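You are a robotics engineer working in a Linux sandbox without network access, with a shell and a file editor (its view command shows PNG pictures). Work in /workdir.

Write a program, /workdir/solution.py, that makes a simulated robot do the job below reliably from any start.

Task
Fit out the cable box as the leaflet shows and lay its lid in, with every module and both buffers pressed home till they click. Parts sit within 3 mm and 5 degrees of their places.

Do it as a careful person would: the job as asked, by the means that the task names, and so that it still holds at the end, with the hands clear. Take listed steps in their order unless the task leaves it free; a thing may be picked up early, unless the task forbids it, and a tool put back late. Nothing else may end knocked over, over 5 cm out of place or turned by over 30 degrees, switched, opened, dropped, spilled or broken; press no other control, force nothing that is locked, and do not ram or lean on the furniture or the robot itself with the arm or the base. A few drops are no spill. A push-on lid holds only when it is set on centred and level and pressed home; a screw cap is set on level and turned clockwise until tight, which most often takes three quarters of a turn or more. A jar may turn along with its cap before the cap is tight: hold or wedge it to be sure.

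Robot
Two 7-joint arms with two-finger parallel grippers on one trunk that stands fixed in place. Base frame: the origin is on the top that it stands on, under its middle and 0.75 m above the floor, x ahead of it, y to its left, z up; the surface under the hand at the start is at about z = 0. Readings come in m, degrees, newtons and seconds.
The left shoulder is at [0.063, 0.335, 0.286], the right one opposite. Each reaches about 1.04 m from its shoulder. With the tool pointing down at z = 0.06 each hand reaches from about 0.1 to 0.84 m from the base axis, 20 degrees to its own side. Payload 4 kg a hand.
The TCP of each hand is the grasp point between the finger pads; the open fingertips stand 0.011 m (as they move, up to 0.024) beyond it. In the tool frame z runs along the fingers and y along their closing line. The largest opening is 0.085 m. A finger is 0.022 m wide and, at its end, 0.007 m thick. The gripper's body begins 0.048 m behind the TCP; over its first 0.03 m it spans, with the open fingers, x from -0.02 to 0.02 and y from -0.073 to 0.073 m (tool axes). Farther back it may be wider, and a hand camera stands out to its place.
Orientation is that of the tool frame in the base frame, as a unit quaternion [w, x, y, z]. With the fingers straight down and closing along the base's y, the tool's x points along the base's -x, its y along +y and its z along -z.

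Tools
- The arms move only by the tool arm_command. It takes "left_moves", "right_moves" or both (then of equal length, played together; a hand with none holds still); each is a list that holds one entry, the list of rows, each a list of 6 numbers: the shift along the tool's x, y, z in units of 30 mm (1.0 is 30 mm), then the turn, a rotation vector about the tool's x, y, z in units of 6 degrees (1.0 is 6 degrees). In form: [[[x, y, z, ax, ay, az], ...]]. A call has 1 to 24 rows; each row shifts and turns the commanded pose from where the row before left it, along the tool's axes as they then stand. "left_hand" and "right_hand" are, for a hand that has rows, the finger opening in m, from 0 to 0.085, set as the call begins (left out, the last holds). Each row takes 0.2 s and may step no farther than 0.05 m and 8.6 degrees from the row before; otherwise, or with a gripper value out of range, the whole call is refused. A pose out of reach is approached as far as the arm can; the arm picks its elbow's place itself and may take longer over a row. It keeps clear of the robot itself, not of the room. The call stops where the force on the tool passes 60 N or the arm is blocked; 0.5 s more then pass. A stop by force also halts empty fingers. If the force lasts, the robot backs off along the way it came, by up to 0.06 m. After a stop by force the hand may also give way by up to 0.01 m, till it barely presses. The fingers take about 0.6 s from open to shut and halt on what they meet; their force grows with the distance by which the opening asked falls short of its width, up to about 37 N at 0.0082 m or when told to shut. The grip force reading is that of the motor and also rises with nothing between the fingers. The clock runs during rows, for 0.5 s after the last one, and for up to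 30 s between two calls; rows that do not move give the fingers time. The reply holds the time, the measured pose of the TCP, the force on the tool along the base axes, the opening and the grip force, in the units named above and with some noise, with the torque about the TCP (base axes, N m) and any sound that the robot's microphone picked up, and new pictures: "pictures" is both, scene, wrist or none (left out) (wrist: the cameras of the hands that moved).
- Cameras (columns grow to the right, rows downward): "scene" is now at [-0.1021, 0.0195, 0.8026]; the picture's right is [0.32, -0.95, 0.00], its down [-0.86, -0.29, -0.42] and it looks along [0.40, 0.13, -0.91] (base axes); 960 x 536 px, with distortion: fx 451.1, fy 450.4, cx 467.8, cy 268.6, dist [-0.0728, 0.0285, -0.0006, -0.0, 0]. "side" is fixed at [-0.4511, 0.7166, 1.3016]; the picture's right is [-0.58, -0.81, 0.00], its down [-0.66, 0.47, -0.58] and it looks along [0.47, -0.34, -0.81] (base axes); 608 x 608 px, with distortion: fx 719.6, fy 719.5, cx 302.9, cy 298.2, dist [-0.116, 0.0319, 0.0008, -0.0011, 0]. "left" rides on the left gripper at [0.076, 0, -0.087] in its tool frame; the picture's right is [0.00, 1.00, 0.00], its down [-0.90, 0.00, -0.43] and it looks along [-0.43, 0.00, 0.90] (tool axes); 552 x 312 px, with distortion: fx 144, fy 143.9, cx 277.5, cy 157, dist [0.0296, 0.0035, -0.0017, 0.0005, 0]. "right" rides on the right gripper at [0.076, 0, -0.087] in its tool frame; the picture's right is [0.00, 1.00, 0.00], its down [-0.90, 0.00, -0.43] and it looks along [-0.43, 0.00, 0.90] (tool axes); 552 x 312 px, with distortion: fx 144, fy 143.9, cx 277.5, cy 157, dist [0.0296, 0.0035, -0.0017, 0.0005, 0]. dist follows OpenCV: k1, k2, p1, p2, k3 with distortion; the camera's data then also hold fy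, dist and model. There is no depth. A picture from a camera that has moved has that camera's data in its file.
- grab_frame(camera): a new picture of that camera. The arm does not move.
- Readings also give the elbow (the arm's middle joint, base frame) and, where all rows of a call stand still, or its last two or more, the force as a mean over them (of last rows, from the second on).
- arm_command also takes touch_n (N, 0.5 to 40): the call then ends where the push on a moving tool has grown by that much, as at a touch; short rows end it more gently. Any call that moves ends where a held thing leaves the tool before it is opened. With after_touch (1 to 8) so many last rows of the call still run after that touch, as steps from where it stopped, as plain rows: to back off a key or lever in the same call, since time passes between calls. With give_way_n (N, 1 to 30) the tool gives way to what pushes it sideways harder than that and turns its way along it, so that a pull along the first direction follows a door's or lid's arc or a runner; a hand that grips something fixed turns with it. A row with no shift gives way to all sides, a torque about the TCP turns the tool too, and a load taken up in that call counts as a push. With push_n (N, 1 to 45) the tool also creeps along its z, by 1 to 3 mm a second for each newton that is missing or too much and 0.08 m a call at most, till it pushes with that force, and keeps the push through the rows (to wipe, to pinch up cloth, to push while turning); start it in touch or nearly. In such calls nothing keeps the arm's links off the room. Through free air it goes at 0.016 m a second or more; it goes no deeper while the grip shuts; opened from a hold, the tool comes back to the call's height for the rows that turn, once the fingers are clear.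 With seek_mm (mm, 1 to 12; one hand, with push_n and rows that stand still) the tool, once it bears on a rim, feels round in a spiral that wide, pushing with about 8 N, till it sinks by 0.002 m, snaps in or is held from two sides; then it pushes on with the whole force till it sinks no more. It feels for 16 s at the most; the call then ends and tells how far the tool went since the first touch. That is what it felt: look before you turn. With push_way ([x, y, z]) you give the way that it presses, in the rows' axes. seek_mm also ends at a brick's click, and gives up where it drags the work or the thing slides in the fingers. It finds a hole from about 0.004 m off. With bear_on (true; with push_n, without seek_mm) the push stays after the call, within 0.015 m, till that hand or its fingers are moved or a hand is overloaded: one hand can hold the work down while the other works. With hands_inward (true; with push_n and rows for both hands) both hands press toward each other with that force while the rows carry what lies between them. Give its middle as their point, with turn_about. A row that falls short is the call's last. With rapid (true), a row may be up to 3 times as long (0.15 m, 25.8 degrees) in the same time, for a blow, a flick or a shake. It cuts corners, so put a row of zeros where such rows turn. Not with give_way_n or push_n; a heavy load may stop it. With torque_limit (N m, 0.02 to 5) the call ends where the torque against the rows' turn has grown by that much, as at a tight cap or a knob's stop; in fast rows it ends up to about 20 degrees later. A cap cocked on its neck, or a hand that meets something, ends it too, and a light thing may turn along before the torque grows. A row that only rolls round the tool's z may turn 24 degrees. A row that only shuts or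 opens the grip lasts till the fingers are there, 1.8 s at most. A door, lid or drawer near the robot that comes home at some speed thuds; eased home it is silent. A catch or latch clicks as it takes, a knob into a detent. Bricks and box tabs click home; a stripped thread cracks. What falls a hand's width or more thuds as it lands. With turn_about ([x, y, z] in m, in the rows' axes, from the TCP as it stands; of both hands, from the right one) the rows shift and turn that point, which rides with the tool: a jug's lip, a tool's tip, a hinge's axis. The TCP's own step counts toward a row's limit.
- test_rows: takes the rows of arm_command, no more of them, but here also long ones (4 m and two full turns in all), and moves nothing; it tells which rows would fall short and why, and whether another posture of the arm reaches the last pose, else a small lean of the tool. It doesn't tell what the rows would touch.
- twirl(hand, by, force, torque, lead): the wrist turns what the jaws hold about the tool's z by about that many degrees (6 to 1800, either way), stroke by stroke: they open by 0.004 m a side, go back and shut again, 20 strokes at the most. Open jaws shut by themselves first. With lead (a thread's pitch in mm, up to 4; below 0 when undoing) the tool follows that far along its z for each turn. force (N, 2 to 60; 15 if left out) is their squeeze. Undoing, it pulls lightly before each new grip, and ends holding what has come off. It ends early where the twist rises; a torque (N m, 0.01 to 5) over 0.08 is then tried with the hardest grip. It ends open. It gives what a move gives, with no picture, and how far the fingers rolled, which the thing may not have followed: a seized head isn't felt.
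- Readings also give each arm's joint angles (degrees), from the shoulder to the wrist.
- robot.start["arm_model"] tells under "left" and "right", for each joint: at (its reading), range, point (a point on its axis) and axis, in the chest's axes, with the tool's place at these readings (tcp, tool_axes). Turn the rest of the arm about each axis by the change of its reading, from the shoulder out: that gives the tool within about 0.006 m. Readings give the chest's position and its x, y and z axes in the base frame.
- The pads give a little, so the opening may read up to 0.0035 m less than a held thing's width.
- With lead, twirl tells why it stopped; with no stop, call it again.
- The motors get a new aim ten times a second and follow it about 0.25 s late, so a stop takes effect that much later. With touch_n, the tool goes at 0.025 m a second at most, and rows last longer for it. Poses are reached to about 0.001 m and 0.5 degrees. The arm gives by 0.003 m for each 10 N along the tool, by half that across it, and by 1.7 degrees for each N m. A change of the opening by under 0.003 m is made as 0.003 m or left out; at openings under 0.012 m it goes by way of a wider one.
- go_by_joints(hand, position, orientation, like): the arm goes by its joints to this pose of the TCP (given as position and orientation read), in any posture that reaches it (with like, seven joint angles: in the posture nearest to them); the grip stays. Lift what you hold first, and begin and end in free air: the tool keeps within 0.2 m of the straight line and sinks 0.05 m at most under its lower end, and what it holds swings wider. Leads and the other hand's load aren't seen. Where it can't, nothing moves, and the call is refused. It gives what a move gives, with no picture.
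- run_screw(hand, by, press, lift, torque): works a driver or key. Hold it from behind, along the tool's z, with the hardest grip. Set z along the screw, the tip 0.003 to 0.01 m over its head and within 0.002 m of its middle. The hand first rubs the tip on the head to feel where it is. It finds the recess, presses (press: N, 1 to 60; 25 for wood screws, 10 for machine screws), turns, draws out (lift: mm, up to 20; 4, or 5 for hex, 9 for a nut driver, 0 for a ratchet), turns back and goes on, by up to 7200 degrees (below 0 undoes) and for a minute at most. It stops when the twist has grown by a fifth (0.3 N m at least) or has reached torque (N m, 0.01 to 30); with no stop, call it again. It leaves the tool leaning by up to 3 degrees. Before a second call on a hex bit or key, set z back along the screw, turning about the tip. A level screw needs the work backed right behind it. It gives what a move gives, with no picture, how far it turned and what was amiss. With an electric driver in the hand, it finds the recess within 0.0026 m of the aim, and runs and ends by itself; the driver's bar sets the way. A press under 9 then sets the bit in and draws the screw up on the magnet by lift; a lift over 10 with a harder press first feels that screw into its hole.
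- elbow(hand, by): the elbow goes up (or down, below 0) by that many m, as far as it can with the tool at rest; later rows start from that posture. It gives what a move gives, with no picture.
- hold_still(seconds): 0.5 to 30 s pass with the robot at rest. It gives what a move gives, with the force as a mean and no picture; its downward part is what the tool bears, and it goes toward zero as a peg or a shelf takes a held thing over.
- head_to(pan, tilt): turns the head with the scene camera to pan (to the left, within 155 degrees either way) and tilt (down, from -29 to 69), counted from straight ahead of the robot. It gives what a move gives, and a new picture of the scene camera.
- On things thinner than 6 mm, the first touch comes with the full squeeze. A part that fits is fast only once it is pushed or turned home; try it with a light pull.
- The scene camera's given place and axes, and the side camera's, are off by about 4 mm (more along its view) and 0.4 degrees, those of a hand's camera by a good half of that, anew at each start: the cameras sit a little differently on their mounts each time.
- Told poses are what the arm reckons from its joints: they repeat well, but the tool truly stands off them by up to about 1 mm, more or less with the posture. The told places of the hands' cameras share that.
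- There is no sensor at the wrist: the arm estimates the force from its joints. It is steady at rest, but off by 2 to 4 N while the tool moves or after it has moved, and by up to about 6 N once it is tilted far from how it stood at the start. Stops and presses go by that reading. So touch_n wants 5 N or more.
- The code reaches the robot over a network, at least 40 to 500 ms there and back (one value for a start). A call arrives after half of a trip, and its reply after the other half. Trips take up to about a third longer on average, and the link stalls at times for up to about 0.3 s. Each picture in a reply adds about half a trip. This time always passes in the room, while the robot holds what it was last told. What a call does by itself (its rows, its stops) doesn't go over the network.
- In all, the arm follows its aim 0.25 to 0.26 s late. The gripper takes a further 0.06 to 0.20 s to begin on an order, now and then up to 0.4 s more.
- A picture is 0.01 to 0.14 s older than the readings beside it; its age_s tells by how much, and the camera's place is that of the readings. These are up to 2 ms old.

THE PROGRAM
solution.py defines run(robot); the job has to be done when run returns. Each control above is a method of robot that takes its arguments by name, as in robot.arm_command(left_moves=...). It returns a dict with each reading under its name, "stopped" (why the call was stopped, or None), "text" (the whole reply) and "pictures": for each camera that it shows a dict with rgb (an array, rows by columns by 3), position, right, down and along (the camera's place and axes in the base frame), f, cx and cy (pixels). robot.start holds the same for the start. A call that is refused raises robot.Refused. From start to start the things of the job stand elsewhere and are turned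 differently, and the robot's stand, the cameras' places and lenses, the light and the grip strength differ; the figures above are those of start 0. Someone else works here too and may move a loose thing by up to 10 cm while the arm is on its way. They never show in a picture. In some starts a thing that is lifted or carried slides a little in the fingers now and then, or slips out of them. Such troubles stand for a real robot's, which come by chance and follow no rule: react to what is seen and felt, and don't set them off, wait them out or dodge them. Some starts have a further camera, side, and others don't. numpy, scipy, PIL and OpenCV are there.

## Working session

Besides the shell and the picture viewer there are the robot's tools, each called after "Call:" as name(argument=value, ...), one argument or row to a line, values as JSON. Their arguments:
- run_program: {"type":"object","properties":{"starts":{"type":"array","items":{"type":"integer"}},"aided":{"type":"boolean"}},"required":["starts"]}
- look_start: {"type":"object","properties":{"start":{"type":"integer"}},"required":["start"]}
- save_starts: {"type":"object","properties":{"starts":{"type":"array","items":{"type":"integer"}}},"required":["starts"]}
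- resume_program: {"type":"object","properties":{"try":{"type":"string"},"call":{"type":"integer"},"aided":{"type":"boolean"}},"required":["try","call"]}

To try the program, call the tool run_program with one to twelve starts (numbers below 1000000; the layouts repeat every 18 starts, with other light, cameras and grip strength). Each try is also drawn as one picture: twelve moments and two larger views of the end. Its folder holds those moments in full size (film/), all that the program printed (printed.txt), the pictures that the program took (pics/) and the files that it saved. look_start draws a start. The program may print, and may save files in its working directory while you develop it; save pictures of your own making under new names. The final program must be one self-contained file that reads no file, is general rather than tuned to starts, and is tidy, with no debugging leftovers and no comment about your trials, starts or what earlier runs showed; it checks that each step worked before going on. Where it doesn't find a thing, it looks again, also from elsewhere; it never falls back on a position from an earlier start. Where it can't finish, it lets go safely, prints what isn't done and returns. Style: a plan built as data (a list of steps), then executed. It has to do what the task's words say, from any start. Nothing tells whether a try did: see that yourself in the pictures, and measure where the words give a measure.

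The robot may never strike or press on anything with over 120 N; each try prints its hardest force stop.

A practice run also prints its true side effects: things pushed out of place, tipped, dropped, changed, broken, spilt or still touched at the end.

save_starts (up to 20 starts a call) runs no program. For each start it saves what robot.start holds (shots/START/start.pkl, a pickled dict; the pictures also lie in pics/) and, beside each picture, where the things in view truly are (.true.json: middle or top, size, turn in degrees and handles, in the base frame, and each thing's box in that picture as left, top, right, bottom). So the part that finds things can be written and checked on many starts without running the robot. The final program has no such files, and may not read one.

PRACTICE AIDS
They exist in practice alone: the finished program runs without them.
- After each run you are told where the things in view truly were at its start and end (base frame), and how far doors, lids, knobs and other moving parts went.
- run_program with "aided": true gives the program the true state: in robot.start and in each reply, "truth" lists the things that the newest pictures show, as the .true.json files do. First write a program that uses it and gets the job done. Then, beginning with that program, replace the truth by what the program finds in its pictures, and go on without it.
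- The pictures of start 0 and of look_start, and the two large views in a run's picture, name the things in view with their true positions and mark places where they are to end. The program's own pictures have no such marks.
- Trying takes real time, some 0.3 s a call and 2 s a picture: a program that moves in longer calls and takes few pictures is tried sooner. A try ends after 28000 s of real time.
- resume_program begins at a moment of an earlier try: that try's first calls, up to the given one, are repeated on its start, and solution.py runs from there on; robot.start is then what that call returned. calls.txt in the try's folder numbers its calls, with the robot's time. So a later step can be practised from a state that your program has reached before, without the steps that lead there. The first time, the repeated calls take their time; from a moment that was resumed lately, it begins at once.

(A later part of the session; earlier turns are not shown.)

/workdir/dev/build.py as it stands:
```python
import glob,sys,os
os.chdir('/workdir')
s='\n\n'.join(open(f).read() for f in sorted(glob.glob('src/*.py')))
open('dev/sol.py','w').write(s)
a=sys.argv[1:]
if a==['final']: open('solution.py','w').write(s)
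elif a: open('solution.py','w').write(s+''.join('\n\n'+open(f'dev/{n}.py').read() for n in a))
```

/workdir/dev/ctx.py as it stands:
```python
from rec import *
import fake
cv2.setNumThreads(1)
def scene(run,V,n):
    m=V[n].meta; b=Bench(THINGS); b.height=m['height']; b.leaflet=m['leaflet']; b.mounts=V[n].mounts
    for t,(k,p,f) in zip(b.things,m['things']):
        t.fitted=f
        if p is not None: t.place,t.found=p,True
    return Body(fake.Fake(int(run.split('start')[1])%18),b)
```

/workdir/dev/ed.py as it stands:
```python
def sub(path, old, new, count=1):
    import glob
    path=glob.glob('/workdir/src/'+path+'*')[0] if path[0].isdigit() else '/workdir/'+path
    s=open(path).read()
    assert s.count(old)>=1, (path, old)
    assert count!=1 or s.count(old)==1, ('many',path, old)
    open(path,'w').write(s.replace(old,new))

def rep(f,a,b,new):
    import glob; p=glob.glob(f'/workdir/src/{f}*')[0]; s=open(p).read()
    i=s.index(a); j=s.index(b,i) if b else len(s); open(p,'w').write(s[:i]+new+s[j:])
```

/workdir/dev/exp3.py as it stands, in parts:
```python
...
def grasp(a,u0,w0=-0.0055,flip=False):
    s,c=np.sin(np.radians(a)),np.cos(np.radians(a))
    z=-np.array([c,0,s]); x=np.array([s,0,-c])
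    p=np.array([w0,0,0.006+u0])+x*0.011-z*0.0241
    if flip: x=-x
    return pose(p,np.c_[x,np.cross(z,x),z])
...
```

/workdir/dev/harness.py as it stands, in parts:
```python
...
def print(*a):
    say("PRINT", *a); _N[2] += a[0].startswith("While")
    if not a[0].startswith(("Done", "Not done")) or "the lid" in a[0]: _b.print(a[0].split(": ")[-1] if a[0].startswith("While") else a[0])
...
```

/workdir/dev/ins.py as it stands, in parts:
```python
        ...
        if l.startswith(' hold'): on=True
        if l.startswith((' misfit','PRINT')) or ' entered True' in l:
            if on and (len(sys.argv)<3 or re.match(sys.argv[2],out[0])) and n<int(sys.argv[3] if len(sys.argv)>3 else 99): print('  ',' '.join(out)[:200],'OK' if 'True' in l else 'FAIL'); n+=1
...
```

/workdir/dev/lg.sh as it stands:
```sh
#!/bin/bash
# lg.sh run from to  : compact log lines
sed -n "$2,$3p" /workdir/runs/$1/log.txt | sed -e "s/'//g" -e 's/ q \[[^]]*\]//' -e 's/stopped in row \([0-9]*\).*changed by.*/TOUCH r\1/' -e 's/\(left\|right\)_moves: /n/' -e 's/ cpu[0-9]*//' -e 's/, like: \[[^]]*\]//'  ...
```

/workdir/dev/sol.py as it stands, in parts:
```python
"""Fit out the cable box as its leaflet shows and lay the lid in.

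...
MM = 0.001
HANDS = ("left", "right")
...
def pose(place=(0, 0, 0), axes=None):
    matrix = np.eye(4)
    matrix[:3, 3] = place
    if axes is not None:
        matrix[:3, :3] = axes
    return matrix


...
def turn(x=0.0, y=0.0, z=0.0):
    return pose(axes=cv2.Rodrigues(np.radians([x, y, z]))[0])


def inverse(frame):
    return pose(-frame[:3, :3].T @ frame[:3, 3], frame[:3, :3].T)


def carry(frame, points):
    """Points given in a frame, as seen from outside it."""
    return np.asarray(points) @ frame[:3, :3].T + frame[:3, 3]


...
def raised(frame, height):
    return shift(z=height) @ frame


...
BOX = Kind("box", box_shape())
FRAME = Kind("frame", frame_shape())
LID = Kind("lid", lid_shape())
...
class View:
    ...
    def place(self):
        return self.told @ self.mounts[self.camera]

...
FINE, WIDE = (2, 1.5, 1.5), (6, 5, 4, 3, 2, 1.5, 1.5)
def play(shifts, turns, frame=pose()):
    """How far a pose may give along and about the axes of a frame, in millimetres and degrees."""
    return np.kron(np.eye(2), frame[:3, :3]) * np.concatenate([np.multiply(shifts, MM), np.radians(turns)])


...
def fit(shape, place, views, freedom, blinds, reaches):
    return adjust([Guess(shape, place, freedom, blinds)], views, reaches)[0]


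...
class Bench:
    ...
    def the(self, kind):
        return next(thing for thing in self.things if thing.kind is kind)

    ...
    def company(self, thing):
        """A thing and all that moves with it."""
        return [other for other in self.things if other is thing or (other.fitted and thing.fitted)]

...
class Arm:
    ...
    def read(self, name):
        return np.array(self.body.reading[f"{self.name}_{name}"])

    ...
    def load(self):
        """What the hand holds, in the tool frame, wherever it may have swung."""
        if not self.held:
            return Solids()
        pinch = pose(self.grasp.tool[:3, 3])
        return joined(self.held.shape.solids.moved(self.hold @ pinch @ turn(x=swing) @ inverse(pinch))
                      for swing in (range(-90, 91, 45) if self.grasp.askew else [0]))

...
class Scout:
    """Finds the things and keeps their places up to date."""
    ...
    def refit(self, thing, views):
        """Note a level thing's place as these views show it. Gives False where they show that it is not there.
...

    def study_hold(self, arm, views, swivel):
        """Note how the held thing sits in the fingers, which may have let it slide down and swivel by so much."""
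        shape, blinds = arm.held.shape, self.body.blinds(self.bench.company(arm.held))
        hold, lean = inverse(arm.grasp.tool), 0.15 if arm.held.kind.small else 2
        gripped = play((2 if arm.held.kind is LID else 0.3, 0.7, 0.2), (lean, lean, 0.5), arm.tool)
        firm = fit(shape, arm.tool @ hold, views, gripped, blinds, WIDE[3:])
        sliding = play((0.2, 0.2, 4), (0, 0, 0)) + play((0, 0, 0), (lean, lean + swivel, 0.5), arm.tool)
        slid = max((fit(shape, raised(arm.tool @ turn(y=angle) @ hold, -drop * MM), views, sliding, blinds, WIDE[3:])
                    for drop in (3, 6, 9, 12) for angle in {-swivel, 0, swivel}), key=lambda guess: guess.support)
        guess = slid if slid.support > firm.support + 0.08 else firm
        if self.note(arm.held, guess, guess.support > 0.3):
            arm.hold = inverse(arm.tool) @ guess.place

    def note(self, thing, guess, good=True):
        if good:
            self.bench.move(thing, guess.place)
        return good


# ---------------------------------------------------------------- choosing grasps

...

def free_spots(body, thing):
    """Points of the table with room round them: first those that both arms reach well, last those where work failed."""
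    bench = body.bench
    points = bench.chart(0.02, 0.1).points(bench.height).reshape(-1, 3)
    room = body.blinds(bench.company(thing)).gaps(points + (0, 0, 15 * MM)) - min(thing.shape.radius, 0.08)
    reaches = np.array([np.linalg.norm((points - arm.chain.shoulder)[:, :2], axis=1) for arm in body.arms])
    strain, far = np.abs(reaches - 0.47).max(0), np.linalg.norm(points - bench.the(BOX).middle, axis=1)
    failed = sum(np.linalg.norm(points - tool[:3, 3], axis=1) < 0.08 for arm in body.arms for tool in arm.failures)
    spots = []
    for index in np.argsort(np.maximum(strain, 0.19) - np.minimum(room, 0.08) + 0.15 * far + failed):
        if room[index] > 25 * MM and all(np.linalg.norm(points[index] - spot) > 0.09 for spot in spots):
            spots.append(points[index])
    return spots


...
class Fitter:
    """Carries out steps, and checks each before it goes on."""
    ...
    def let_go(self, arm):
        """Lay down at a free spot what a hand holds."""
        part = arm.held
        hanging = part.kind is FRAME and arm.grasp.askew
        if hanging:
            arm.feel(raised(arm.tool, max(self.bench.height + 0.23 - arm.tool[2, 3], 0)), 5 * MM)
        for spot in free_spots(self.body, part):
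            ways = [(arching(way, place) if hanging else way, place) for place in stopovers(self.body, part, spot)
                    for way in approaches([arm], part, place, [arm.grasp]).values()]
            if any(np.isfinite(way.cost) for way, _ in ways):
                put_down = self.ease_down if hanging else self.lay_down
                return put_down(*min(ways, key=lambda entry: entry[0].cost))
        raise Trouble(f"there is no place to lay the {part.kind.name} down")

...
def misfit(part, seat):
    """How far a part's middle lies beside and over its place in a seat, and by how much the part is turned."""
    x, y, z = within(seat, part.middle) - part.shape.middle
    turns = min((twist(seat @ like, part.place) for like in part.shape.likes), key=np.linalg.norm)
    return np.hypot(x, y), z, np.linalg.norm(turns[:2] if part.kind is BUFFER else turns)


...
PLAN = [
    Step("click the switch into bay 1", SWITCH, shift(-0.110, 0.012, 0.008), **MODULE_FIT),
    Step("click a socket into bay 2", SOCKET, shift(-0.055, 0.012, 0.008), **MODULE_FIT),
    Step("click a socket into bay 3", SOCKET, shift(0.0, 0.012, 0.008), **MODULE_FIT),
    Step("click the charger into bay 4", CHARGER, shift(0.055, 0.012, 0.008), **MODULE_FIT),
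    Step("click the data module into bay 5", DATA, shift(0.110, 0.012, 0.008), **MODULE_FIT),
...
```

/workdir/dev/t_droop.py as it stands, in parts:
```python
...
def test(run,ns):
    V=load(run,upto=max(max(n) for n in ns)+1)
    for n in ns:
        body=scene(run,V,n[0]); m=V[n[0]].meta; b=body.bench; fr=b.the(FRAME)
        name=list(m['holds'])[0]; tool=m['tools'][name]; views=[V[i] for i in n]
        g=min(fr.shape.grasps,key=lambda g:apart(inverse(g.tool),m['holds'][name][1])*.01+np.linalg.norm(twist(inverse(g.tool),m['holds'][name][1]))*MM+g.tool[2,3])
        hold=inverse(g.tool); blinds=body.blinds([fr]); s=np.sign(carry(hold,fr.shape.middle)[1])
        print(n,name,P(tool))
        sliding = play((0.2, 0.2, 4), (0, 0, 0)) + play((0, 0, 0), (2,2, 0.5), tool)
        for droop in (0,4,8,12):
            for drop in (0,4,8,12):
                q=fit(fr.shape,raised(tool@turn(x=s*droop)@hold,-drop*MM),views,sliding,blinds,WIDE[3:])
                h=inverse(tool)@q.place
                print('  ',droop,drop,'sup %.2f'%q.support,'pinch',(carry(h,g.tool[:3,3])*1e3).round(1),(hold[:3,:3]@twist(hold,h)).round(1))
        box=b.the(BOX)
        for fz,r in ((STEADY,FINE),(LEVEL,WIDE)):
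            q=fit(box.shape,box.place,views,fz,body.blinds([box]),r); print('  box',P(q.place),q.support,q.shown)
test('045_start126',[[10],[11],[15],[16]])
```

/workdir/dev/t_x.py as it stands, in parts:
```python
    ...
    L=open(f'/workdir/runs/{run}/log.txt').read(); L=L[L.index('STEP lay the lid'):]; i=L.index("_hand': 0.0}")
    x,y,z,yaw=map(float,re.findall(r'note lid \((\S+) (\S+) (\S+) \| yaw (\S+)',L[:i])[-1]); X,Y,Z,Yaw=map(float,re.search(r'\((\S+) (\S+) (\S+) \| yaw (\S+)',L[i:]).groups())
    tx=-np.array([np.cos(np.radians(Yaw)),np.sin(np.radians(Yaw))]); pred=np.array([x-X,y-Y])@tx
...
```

```bash
cd /workdir/dev && sed -i 's/for droop in (0,4,8,12):/for droop in (14,16,18,20,22,24,28):/; s/for drop in (0,4,8,12):/for drop in (1,5):/; s/\[\[10\],\[11\],\[15\],\[16\]\]/[[10],[15]]/' t_droop.py && OMP_NUM_THREADS=1 python t_droop.py | cut -c1-120
```

```text
[10] left (256.8 121.8 149.0 | yaw -90.3 tilt 179.8)
   14 1 sup 0.53 pinch [ 0.4 -1.1 -6.1] [-16.3  -0.2  -0.4]
   14 5 sup 0.49 pinch [ 0.5 -1.2 -1. ] [-15.9  -0.5  -0.3]
   16 1 sup 0.52 pinch [-0.6 -1.7 -1.3] [-19.    1.    0.1]
   16 5 sup 0.86 pinch [ 0.6 -1.7  1.6] [-18.4  -0.4  -0.3]
   18 1 sup 0.78 pinch [ 0.6 -1.4 -2.5] [-19.6  -0.6  -0.5]
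   18 5 sup 0.55 pinch [ 1.2 -1.9 -5.9] [-21.5  -1.4  -0.2]
   20 1 sup 0.61 pinch [ 0.4 -1.9 -7.8] [-23.3  -0.5  -0.1]
   20 5 sup 0.51 pinch [ 1.3 -1.8 -5.2] [-22.7  -1.7  -0.6]
   22 1 sup 0.61 pinch [-0.2 -2.4 -6. ] [-25.8   0.1   0. ]
   22 5 sup 0.60 pinch [-0.1 -2.4 -5.8] [-25.7   0.1   0. ]
   24 1 sup 0.50 pinch [ 0.5 -2.3 -7.2] [-27.1  -0.6  -0.2]
   24 5 sup 0.44 pinch [-1.1 -3.4 -2.6] [-28.8   1.5   0.5]
   28 1 sup 0.32 pinch [-1.1 -2.6 -6.9] [-31.7   0.8   0.7]
   28 5 sup 0.31 pinch [-1.2 -2.2 -4.4] [-31.1   1.2   0.6]
  box (194.3 120.1 -0.3 | yaw -90.7 tilt 0.0) 0.46134015081197743 93.34472851142382
  box (191.2 120.1 -0.3 | yaw -90.8 tilt 0.0) 0.8624934264284142 93.44908377233148
[15] right (252.3 118.5 148.7 | yaw -91.2 tilt 179.8)
   14 1 sup 0.49 pinch [ 0.6 -1.8 -6.2] [-17.   -0.7  -0.3]
   14 5 sup 0.49 pinch [ 0.9 -1.9 -6.4] [-17.1  -1.   -0.5]
   16 1 sup 0.37 pinch [ 1.6 -1.6 -7.8] [-18.3  -1.8  -0.9]
   16 5 sup 0.54 pinch [-0.2 -2.5 -2.6] [-20.2   0.4  -0. ]
   18 1 sup 0.64 pinch [ 0.8 -2.3 -4.9] [-21.2  -1.1  -0.5]
   18 5 sup 0.71 pinch [ 0.8 -2.2 -3.9] [-20.8  -1.1  -0.5]
   20 1 sup 0.46 pinch [ 0.8 -2.7 -7.9] [-23.8  -0.9  -0.4]
   20 5 sup 0.46 pinch [ 0.3 -3.  -5.9] [-24.7  -0.2  -0. ]
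   22 1 sup 0.56 pinch [ 0.2 -3.3 -8.6] [-27.2  -0.3   0. ]
   22 5 sup 0.57 pinch [ 0.4 -3.1 -7.8] [-26.9  -0.6  -0.2]
   24 1 sup 0.56 pinch [  0.6  -3.1 -11.6] [-28.   -0.6  -0.3]
   24 5 sup 0.52 pinch [  0.5  -3.3 -10.7] [-28.9  -0.6  -0.2]
   28 1 sup 0.21 pinch [1.5 3.  8.3] [-23.8  -2.2  -0.5]
   28 5 sup 0.19 pinch [-1.8 -1.9 -1.9] [-30.5   1.3   1.2]
  box (191.8 120.4 -0.3 | yaw -91.1 tilt 0.0) 0.21924023348020383 150.20354599218592
  box (196.0 120.4 -0.3 | yaw -91.3 tilt 0.0) 0.4669840970394524 150.01480477561051
```

View /workdir/dev/a.png

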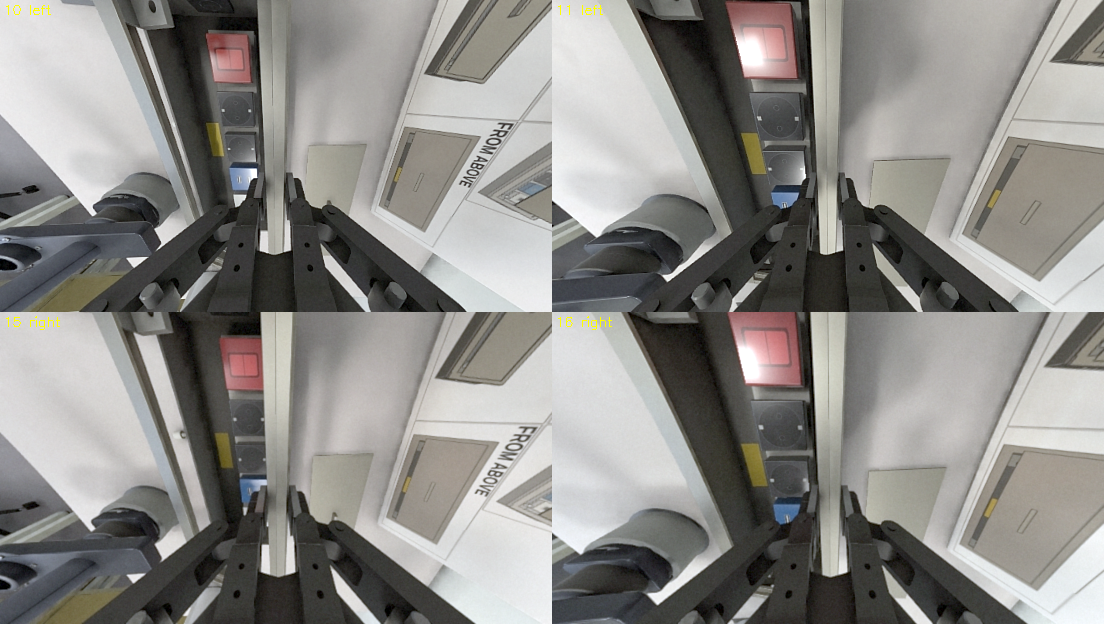

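```bash
cd /workdir/runs && for d in 03[4-9]_* 04[0-4]_*; do [ -f $d/log.txt ] && awk -v d=$d '/^STEP/{on=($0~/set the frame/)} on&&/^ note frame/{s=$0; sub(/.*sup /,"",s); sub(/ shown.*/,"",s)} on&&/^ hold/{printf "%s sup%s %s;", (n++?"":d), s, $0} END{if(n)print ""}' $d/log.txt; done | sed 's/  */ /g; s/ hold//g' | cut -c1-130
```

```text
034_start73 sup0.84 [1. 0.6 3.8] [-3.6 -0.5 0.9]; sup0.85 [1.1 0.6 4.1] [-3.3 -0.3 0.8];
034_start74 sup0.83 [ 0.1 -1. -0.1] [-1.5 0.1 -0.1]; sup0.84 [ 0.1 -0.9 -0. ] [-1.3 0.1 -0. ];
034_start75 sup0.80 [ 0. -0.5 6.2] [3.5 0.2 0.1]; sup0.80 [-0.2 -0.4 8.5] [ 2.2 0.5 -0. ];
034_start76 sup0.81 [ 0.1 0. -0.1] [ 1.1 -0. -0.3]; sup0.81 [0.2 0.1 0.1] [ 1.1 -0.5 -0.1];
034_start78 sup0.82 [ 0. 0.6 -0.1] [-0.7 -0.6 0.3]; sup0.83 [ 0.1 0.3 -0.1] [-0.9 -0.5 0.4];
034_start79 sup0.76 [-0.2 -0.1 -0. ] [1.4 0.9 0.3]; sup0.75 [-0.2 0. 0.1] [1.4 0.8 0.3];
036_start81 sup0.81 [ 0.1 -0.3 0. ] [0.5 0.2 0.2]; sup0.79 [ 0.2 -0.3 0. ] [0.2 0.1 0.2];
036_start84 sup0.81 [-0.1 0.2 0.6] [0.3 0.1 0.2]; sup0.81 [-0.1 0.4 0.5] [0.3 0.1 0. ];
036_start85 sup0.54 [0.2 0.9 0.1] [-0.3 0.4 -0.2]; sup0.81 [0. 0.2 6.7] [ 2.2 -0.2 0. ];
037_start86 sup0.89 [ 1. -0.1 3.5] [0.8 0.1 0. ]; sup0.89 [1. 0.1 3.6] [0.4 0.2 0.1];
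037_start87 sup0.69 [-0. 0.9 0.1] [1.2 0.2 0.1]; sup0.71 [-0.3 1.1 0.2] [-1. -0.6 0.1];
037_start88 sup0.78 [-0. -0.4 0.1] [ 0.7 -0.4 0. ]; sup0.78 [ 0. -0.2 0.2] [ 0.7 -0.4 0.1];
037_start89 sup0.70 [0.1 0.1 4. ] [-1.6 0.4 0.1]; sup0.75 [ 0.2 -0.1 4.9] [-0.9 0.5 0.1];
037_start91 sup0.84 [-0.1 0.2 1. ] [1.7 0.3 0. ]; sup0.83 [-0. 0.2 2. ] [1. 0.4 0.1];
037_start92 sup0.83 [-0. -0.3 6.3] [1.7 0.1 0. ]; sup0.86 [-0.1 -0.4 6.4] [ 1.8 -0. 0. ];
037_start93 sup0.85 [-0.3 0.2 -0.2] [-0.9 -0.1 0.3]; sup0.89 [-0.3 0.1 -0.2] [-0.7 0. 0.3];
037_start95 sup0.74 [-0.2 0.3 8.9] [-3.8 0.6 0.4]; sup0.76 [0. 0.7 8.7] [-4. 0.6 0.3];
037_start96 sup0.84 [0.1 0.5 0.2] [-0.3 -0. -0.1]; sup0.76 [0.2 0.1 0.3] [-0.1 -0.1 -0.3];
037_start97 sup0.73 [0.1 0.6 0. ] [-0.3 0. 0.2]; sup0.70 [-0. 0.3 0.1] [ 0.2 -0.3 0.4];
040_start100 sup0.87 [ 0.2 0. -0.1] [-0.9 -0.1 0.5]; sup0.83 [ 0.3 -0. -0. ] [-0.8 -0. 0.3];
040_start101 sup0.79 [ 0.2 0.2 -0. ] [-1.6 -0.3 0.1]; sup0.83 [ 0.1 0.2 -0. ] [-1.5 -0.1 0. ];
040_start102 sup0.70 [-0. 1. -0.1] [-0.8 -0.3 0.2]; sup0.70 [0. 0.6 0. ] [-0.8 -0.2 0.3];
040_start103 sup0.81 [ 0.5 0.3 -0.1] [0.2 0.3 0.4]; sup0.79 [ 0.2 0.2 -0.1] [0.6 0.2 0.3];
040_start104 sup0.84 [0.1 0.4 0.1] [-0.4 0. -0. ]; sup0.86 [0.2 0.8 0.3] [0.2 0.1 0.1];
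040_start105 sup0.82 [ 0.3 -0.1 0.1] [-0.2 -0.1 -0.4]; sup0.84 [ 0.2 -0. 0.1] [-0.7 -0.1 -0.3];
040_start106 sup0.82 [ 0.1 0.3 -0. ] [-0.4 0.1 -0.3]; sup0.83 [0.1 0.5 0.1] [-0.8 -0. -0.1];
040_start107 sup0.84 [ 0.3 -0.3 -0. ] [-0.1 -0.3 -0. ]; sup0.83 [ 0.2 -0.5 0.2] [-0.1 -0.3 -0. ];
040_start114 sup0.83 [0.9 0.4 3.8] [ 2.4 0.1 -0.6]; sup0.83 [1. 0.5 3.8] [ 2.2 0.2 -0.5];
040_start115 sup0.79 [-0. 0.2 0.1] [0.5 0.1 0.1]; sup0.79 [-0.1 0.2 0.3] [0.2 0.1 0.1];
040_start98 sup0.68 [ 0.1 1.1 -0.2] [-0.7 0.2 -0.1]; sup0.78 [0.1 0.8 0.1] [-1. 0.3 0.1];
040_start99 sup0.78 [ 0. -0.2 0.2] [-0.5 0.1 0.1]; sup0.78 [ 0. -0.1 0.2] [-0.8 0.3 0.2];
043_start102 sup0.68 [0.1 0.3 0.1] [-0.5 0.1 0.4]; sup0.64 [0.1 0.5 0.2] [-0.4 0.2 0.2];
044_start117 sup0.83 [ 0.4 0. -0.1] [ 0.6 -0.1 -0.1]; sup0.83 [ 0.2 -0. -0. ] [0.2 0. 0. ];
044_start120 sup0.88 [-0.3 0.3 -0.1] [-0.5 0.1 0. ]; sup0.89 [-0. 0.6 0.2] [-0.8 0.2 0.1];
044_start121 sup0.82 [ 0.2 0.1 -0.2] [ 0. -0.1 0.3]; sup0.84 [ 0.5 0.3 -0.3] [-0.2 0. 0.4];
044_start129 sup0.86 [0.1 0.2 0.2] [-0.8 -0.2 0. ]; sup0.84 [-0. 0.2 0.3] [-0.9 -0.2 0. ];
044_start131 sup0.85 [-0.2 1.2 0.1] [-0.8 0.4 0.1]; sup0.83 [-0.2 1.1 0. ] [-1. 0.3 0.1];
044_start132 sup0.85 [-0.2 0.7 -0.3] [-1.3 0.3 0.1]; sup0.91 [0. 0.5 0. ] [-1.4 0.3 0.3];
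044_start133 sup0.85 [ 0. -0.1 -0.1] [0.9 0. 0.1]; sup0.85 [-0.1 0.3 0.1] [1.2 0.2 0.1];
044_start145 sup0.82 [0.4 0.9 0. ] [-0.1 0.1 0.2]; sup0.81 [ 0.3 1.2 -0.1] [-0.4 0. 0.2];
044_start146 sup0.87 [-0. 0. 0.1] [-0.8 0.3 -0.1]; sup0.85 [ 0. -0.2 0.2] [-0.8 0.3 -0. ];
044_start148 sup0.80 [-0. 0.4 -0. ] [0.3 0.1 0.2]; sup0.82 [-0.1 0. 0.2] [0.3 0.1 0.2];
```

```bash
cd /workdir/dev
python - <<'E'
from ed import sub, rep
rep('64','    def study_hold(','    def note(','''    def study_hold(self, arm, views, swivel):
        """Note how the held thing sits in the fingers, which may have let it slide down and swivel by so much.
        The frame may also droop from the rail by which it is held."""
        kind, shape, blinds = arm.held.kind, arm.held.shape, self.body.blinds(self.bench.company(arm.held))
        hold, lean = inverse(arm.grasp.tool), 0.15 if kind.small else 2
        gripped = play((2 if kind is LID else 0.3, 0.7, 0.2), (lean, lean, 0.5), arm.tool)
        sliding = play((0.2, 0.2, 4), (0, 0, 0)) + play((0, 0, 0), (lean, lean + swivel, 0.5), arm.tool)
        guess = fit(shape, arm.tool @ hold, views, gripped, blinds, WIDE[3:])
        for droop in np.arange(0, 25, 2) * np.sign(carry(hold, shape.middle)[1]):
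            seeds = [raised(arm.tool @ turn(x=droop, y=angle) @ hold, -drop * MM)
                     for drop in ((1, 5) if droop else (3, 6, 9, 12)) for angle in {-swivel, 0, swivel}]
            slid = max((fit(shape, seed, views, sliding, blinds, WIDE[3:]) for seed in seeds),
                       key=lambda guess: guess.support)
            guess = slid if slid.support > guess.support + 0.08 else guess
            if kind is not FRAME or guess.support > 0.66:
                break
        if self.note(arm.held, guess, guess.support > 0.3):
            arm.hold = inverse(arm.tool) @ guess.place

''')
sub('70','''def free_spots(body, thing):
    """Points of the table with room round them: first those that both arms reach well, last those where work failed."""''','''def free_spots(body, thing, haste=False):
    """Points of the table with room round them: first those that both arms reach well or, in haste, those near the
    thing; last those where work has failed."""''')
sub('70','''    spots = []
    for index in np.argsort(np.maximum(strain, 0.19) - np.minimum(room, 0.08) + 0.15 * far + failed):
''','''    costs = np.maximum(strain, 0.19) - np.minimum(room, 0.08) + 0.15 * far + failed
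    spots = []
    for index in np.argsort(costs + haste * np.linalg.norm((points - thing.middle)[:, :2], axis=1)):
''')
sub('75','''        for spot in free_spots(self.body, part):
            ways = [(arching''','''        for spot in free_spots(self.body, part, haste=arm.grasp.askew):
            ways = [(arching''')
E
python build.py; cat > t_host.py <<'E'
import sys,glob,os
from ctx import *
import sol
for d in sorted(glob.glob('/workdir/runs/04[045]_*')):
    run=os.path.basename(d); L=open(d+'/log.txt').read().split('\n'); step=None; vs=[]; todo=[]; ent=False
    for l in L:
        if l.startswith('STEP'): step=l; ent=False
        if l.startswith(' entered True'): ent=True; vs=[]
        if l.startswith('   view'): vs.append(int(l.split()[1]))
        if ent and step and (('set the frame' in step and l.startswith(' note frame')) or ('lay the lid' in step and l.startswith(' note lid'))):
            todo.append((FRAME if 'set the' in step else LID,vs[:],l)); ent=False
    if not todo: continue
    V=load(run)
    for kind,vs,l in todo:
        body=scene(run,V,vs[0]); b=body.bench; t=b.the(kind); sc=Scout(body); views=[V[i] for i in vs]
        x=[float(w) for w in l.split('(')[1].split(')')[0].replace('| yaw','').replace('tilt','').split()]
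        t.place=pose(np.array(x[:3])*MM)@turn(z=x[3]); st=[s for s in PLAN if s.kind is kind][0]
        m0=misfit(t,b.the(BOX).place@st.seat); got=[]
        sc.note=lambda th,g,good=True:(got.append(g),Scout.note(sc,th,g,good))[1]
        ok=sc.refit(b.host,views); m1=misfit(t,b.the(BOX).place@st.seat)
        print(run,kind.name,'%.1f %.1f -> %.1f %.1f'%(m0[0]*1e3,m0[2],m1[0]*1e3,m1[2]),ok,['%.2f %.0f'%(g.support,g.shown) for g in got])
    del V
E
OMP_NUM_THREADS=1 python t_host.py 2>&1 | cut -c1-120
```

```text
040_start100 frame 0.7 0.1 -> 0.6 0.0 True ['0.75 185']
040_start100 lid 1.7 0.2 -> 1.3 0.1 True ['0.81 579']
040_start101 frame 0.5 0.0 -> 0.5 0.1 True ['0.95 303']
040_start101 lid 0.2 0.1 -> 0.6 0.0 True ['0.90 543']
040_start102 frame 0.6 0.1 -> 0.5 0.0 True ['0.87 218']
040_start102 lid 0.6 0.2 -> 0.8 0.3 True ['0.66 567']
040_start103 frame 1.5 0.0 -> 1.1 0.0 True ['0.87 345']
040_start103 lid 1.0 0.1 -> 0.1 0.3 True ['0.93 639']
040_start104 frame 0.5 0.2 -> 0.1 0.0 True ['0.85 248']
040_start104 lid 3.5 0.0 -> 3.5 0.0 True ['0.86 522']
040_start105 frame 0.9 0.1 -> 1.6 0.2 True ['0.63 186']
040_start105 lid 1.0 0.0 -> 1.6 0.2 True ['0.89 540']
040_start106 frame 0.6 0.0 -> 0.4 0.0 True ['0.79 244']
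040_start106 lid 1.4 0.0 -> 0.9 0.1 True ['0.92 519']
040_start107 frame 0.7 0.0 -> 0.9 0.1 True ['0.78 256']
040_start107 lid 1.7 0.3 -> 2.1 0.2 True ['0.72 561']
040_start114 frame 0.2 0.1 -> 0.5 0.0 True ['0.92 265']
040_start114 lid 2.9 0.2 -> 3.0 0.2 True ['0.93 654']
040_start115 frame 0.9 0.1 -> 1.1 0.2 True ['0.70 301']
040_start115 lid 0.5 0.1 -> 1.0 0.1 True ['0.89 623']
040_start98 frame 0.9 0.1 -> 1.2 0.1 True ['0.63 251']
040_start98 lid 1.5 0.3 -> 1.3 0.3 True ['0.81 564']
040_start99 frame 0.6 0.2 -> 0.4 0.1 True ['0.66 302']
040_start99 lid 1.0 0.2 -> 1.5 0.5 True ['0.91 681']
044_start117 frame 0.4 0.2 -> 0.1 0.1 True ['0.70 299']
044_start117 lid 1.2 0.2 -> 1.0 0.1 True ['0.89 790']
044_start120 frame 0.8 0.1 -> 0.5 0.1 True ['0.81 188']
044_start120 lid 0.7 0.1 -> 0.7 0.1 True ['0.79 732']
044_start121 frame 0.3 0.3 -> 0.7 0.2 True ['0.84 262']
044_start121 lid 0.4 0.2 -> 1.3 0.0 True ['0.88 509']
044_start129 frame 0.5 0.0 -> 0.6 0.0 True ['0.91 312']
044_start129 lid 2.5 0.1 -> 1.7 0.1 True ['0.96 618']
044_start131 frame 0.8 0.0 -> 0.6 0.0 True ['0.92 308']
044_start131 lid 0.6 0.2 -> 1.0 0.4 True ['0.84 498']
044_start132 frame 1.0 0.0 -> 0.4 0.1 True ['0.95 265']
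044_start132 lid 5.0 0.5 -> 1.7 0.2 True ['0.96 655']
044_start132 lid 0.5 0.2 -> 0.4 0.1 True ['0.94 662']
044_start133 frame 0.3 0.1 -> 0.5 0.0 True ['0.77 303']
044_start133 lid 1.2 0.2 -> 0.7 0.3 True ['0.93 627']
044_start145 frame 0.8 0.1 -> 0.7 0.0 True ['0.67 243']
044_start145 lid 0.4 0.1 -> 0.3 0.0 True ['0.79 580']
044_start146 frame 1.2 0.0 -> 0.6 0.1 True ['0.91 180']
044_start146 lid 1.0 0.0 -> 1.2 0.0 True ['0.86 549']
044_start148 frame 0.5 0.2 -> 0.4 0.0 True ['0.92 202']
044_start148 lid 2.3 0.7 -> 1.6 0.1 True ['0.85 560']
045_start126 frame 5.0 0.3 -> 0.3 0.1 True ['0.88 243']
```

```bash
cd /workdir/dev && grep -n "haste" ../src/*.py | cut -c1-140; grep -n "droop" ../src/*.py | cut -c1-100; python - <<'E'
from ed import sub, rep
sub('64','''        return self.note(thing, guess, guess.score > enough)

    def watch_box''','''        there = self.note(thing, guess, guess.score > enough)
        if there and aloft and not kind.small:
            self.refit(bench.host, views)
        return there

    def watch_box''')
E
cat > resume.py <<'E'
def _resumed(self):
    b = self.bench; run_, k = open('/workdir/dev/resume.txt').read().split()
    things, mounts, b.height, b.leaflet, _N[0] = _pickle.load(open(f'/workdir/runs/{run_}/state{k}.pkl', 'rb'))
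    b.mounts.update(mounts); self.body.fixed_cameras = [c for c in mounts if c not in HANDS]
    for t, (p, f, g) in zip(b.things, things): t.place, t.found, t.fitted = p, f, g
del PLAN[:int(open('/workdir/dev/resume.txt').read().split()[1])]
Fitter.prepare = _resumed
Fitter.make_room = lambda self, steps: None
E
echo "del PLAN[1:]" > x_one.py; cat resume.txt; python build.py harness resume x_one; awk 'length>120' ../src/*.py
```

```text
../src/70_grasps.py:69:def free_spots(body, thing, haste=False):
../src/70_grasps.py:70:    """Points of the table with room round them: first those that both arms reach well or, in haste, those near the
../src/70_grasps.py:80:    for index in np.argsort(costs + haste * np.linalg.norm((points - thing.middle)[:, :2], axis=1)):
../src/75_work.py:314:        for spot in free_spots(self.body, part, haste=arm.grasp.askew):
../src/64_scout.py:164:        The frame may also droop from the rail by which it is held."""
../src/64_scout.py:170:        for droop in np.arange(0, 25, 2) * np.sign(carry(hold, shape.middle)[
../src/64_scout.py:171:            seeds = [raised(arm.tool @ turn(x=droop, y=angle) @ hold, -drop *
../src/64_scout.py:172:                     for drop in ((1, 5) if droop else (3, 6, 9, 12)) for ang
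044_start126 7
```

Call:
resume_program(
  try="044_start126",
  call=429,
)

```text
start 126: the program ran to its end; ended at 2931 s after 791 calls; force stops 3, the hardest at 65 N; side effects: none; picture: runs/046_start126/film.png
truly, at the start (base frame, m): cable box middle [0.196, 0.121, 0.029], turned -90.0 degrees; cord grommet middle [0.369, 0.63, 0.015], turned 25.0 degrees; cord grommet middle [-0.009, 0.312, 0.015], turned 19.0 degrees; flap frame middle [0.349, 0.359, 0.011], turned -89.0 degrees; flap lid middle [0.366, -0.049, 0.009], turned -89.0 degrees; switch module middle [0.166, -0.104, 0.016], turned 101.0 degrees; socket module middle [0.267, -0.087, 0.016], turned -129.0 degrees; socket module middle [0.189, -0.295, 0.016], turned 66.0 degrees; charger module middle [0.144, -0.212, 0.016], turned -127.0 degrees; data module middle [0.048, 0.156, 0.016], turned 176.0 degrees; lid buffer middle [0.183, 0.325, 0.006], turned 153.0 degrees; lid buffer middle [0.102, 0.149, 0.006], turned -175.0 degrees; cable box leaflet middle [0.544, 0.168, 0.132], turned -87.0 degrees; buffer holder middle [0.222, 0.426, 0.006], turned -89.0 degrees
truly, at the end (base frame, m): cable box middle [0.091, 0.113, 0.029], turned -78.0 degrees; cord grommet middle [0.124, -0.041, 0.043], turned -78.0 degrees; cord grommet middle [0.057, 0.268, 0.043], turned 103.0 degrees; flap frame middle [0.265, 0.106, 0.012], turned -82.0 degrees; flap lid middle [0.366, -0.049, 0.009], turned -89.0 degrees; switch module middle [0.079, 0.223, 0.026], turned 102.0 degrees; socket module middle [0.091, 0.17, 0.024], turned -78.0 degrees; socket module middle [0.102, 0.116, 0.024], turned -78.0 degrees; charger module middle [0.114, 0.062, 0.024], turned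 102.0 degrees; data module middle [0.126, 0.008, 0.024], turned 102.0 degrees; lid buffer middle [0.183, 0.325, 0.006], turned 153.0 degrees; lid buffer middle [0.009, 0.141, 0.008], turned -171.0 degrees; buffer holder middle [0.222, 0.426, 0.006], turned -89.0 degrees; cable box leaflet middle [0.544, 0.168, 0.132], turned -87.0 degrees
the frame slipped out of the fingers.
the box is not to be found.
the box is not to be found.
the box is not to be found.
the box is not to be found.
the box is not to be found.
the box is not to be found.
the box is not to be found.
DEV CAP
```

```bash
cd /workdir && dev/lg.sh 046_start126 1 32 200; grep -n "stopped" runs/046_start126/log.txt | grep -v "touch" | cut -c1-60,150-330 | head; ls runs/046_start126/film | head -20
```

```text
STEP set the frame on the box call 429
c430 t1007 go_ {hand: left} (341.6 359.4 148.8 -180.3 0.0) F [-1.5, -0.8, -0.4] w0.0
c431 t1008 arm {n1, pictures: wrist} (341.7 359.2 148.7 -180.3 0.0) F [-1.4, -0.9, -0.5] w0.0 v0
c432 t1012 go_ {hand: left} (348.9 400.1 143.2 -89.8 19.9) F [-1.2, -1.2, 1.0] w0.0
c433 t1012 arm {n1, pictures: wrist} (349.0 400.0 143.4 -89.9 19.8) F [-1.1, -1.2, 1.0] w0.0 v1
note frame (348.5 359.0 -0.3 -88.9 0.0) sup 0.93 shown 935 score 0.70 ok
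move frame left SEAT take 1.3 (409.6 360.2 25.0 -268.9 0.0) op24 give 0.7 (256.7 122.0 68.0 89.7 0.0) op38 0.3s
c434 t1014 arm {n1, left_hand: 0.024} (348.9 400.0 143.3 -89.9 19.8) F [-1.3, -1.2, 1.0] w24.8
c435 t1022 go_ {hand: left} (410.1 360.8 91.4 -268.9 0.2) F [0.0, -1.3, 0.6] w24.8
c437 t1023 arm {n1, pictures: wrist} (410.1 360.7 91.5 -268.9 0.2) F [0.0, -1.2, 0.5] w24.8 v2
note frame (348.4 359.2 -0.3 -88.9 0.0) sup 0.87 shown 319 score 0.00 ok
c438 t1024 arm {n1} (409.1 359.9 90.2 -268.9 0.2) F [0.3, -1.1, 0.5] w24.8
c439 t1027 arm {n12, touch_n: 6} (409.2 360.5 31.7 -268.9 0.5) F [1.0, -0.8, 0.3] w24.8
c440 t1030 arm {n14, touch_n: 6} (410.0 360.6 23.8 -268.9 0.4) F [0.0, -2.6, 1.8] w24.8  TOUCH r9
c441 t1031 arm {n9, touch_n: 6} (410.4 360.6 23.8 -268.9 0.4) F [-0.1, -2.6, 1.3] w24.8  TOUCH r3
c442 t1032 arm {n1} (408.9 360.0 25.1 -268.9 0.2) F [-1.0, -1.4, 1.4] w24.8
c443 t1033 arm {n1, left_hand: 0.0} (409.3 359.9 25.3 -268.9 0.2) F [-0.8, -1.6, 1.0] w17.6
c444 t1034 arm {n1} (408.4 360.0 28.9 -268.9 0.2) F [-1.4, -1.4, -4.6] w17.6
c445 t1036 arm {n6} (409.6 360.3 93.1 -268.9 0.3) F [0.3, -1.1, -4.1] w17.6
c446 t1039 go_ {hand: left} (269.9 120.0 159.8 -269.8 2.2) F [22.8, 3.6, 11.7] w19.6
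c448 t1040 arm {n1, pictures: wrist} (269.9 120.0 159.8 -269.8 2.2) F [22.8, 3.4, 11.8] w19.6 v3
c449 grab_frame {camera: scene} v4
c450 grab_frame {camera: side} v5
note frame (209.8 120.3 122.6 -89.3 1.6) sup 0.39 shown 919 score 0.00 ok

35:   c451 t1044 cpu3 arm {'left_moves': 2} (270.5 118.5 158d in row 2 (left hand): the held thing left the tool; the commanded pose is now the measured one 
37:   c452 t1046 cpu3 go_ {'hand': 'left', 'like': [58.0, 23 123, 12, 47, 18] F [1.6, -0.1, -0.3] w18.4  stopped (left hand): the held thing left the tool; the commanded pose is now the measured one 
38:   c453 t1049 cpu3 go_ {'hand': 'left', 'like': [80.0, 15 130, 33, 45, 39] F [16.9, -2.3, 12.4] w36.7  stopped (left hand): the arm was blocked; the commanded pose is now the measured one 
39:   c454 t1052 cpu3 go_ {'hand': 'left', 'like': [34.0, 16, 2, 131, 8, 46, 9] F [1.1, -0.7, 1.6] w13.1  stopped (left hand): the force on the tool passed its limit at 60 N (the readings are from after the stop); the commanded pose is now t
40:   c455 t1057 cpu3 go_ {'hand': 'left', 'like': [54.0, 14136, 2, 32, 103] F [2.7, -0.3, 5.1] w48.8  stopped (left hand): the force on the tool passed its limit at 65 N (the readings are from after the stop); the commanded pose is now the 
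41:   c456 t1061 cpu3 go_ {'hand': 'left', 'like': [73.0, 4434, 20, 38, 60] F [0.4, -3.2, -0.8] w0.0  stopped (left hand): the force on the tool passed its limit at 60 N (the readings are from after the stop); the commanded pose is now the m
00_0s.png
01_88s.png
02_213s.png
03_466s.png
04_905s.png
05_1270s.png
06_1471s.png
07_1831s.png
08_2114s.png
09_2548s.png
10_2710s.png
11_2931s.png
```

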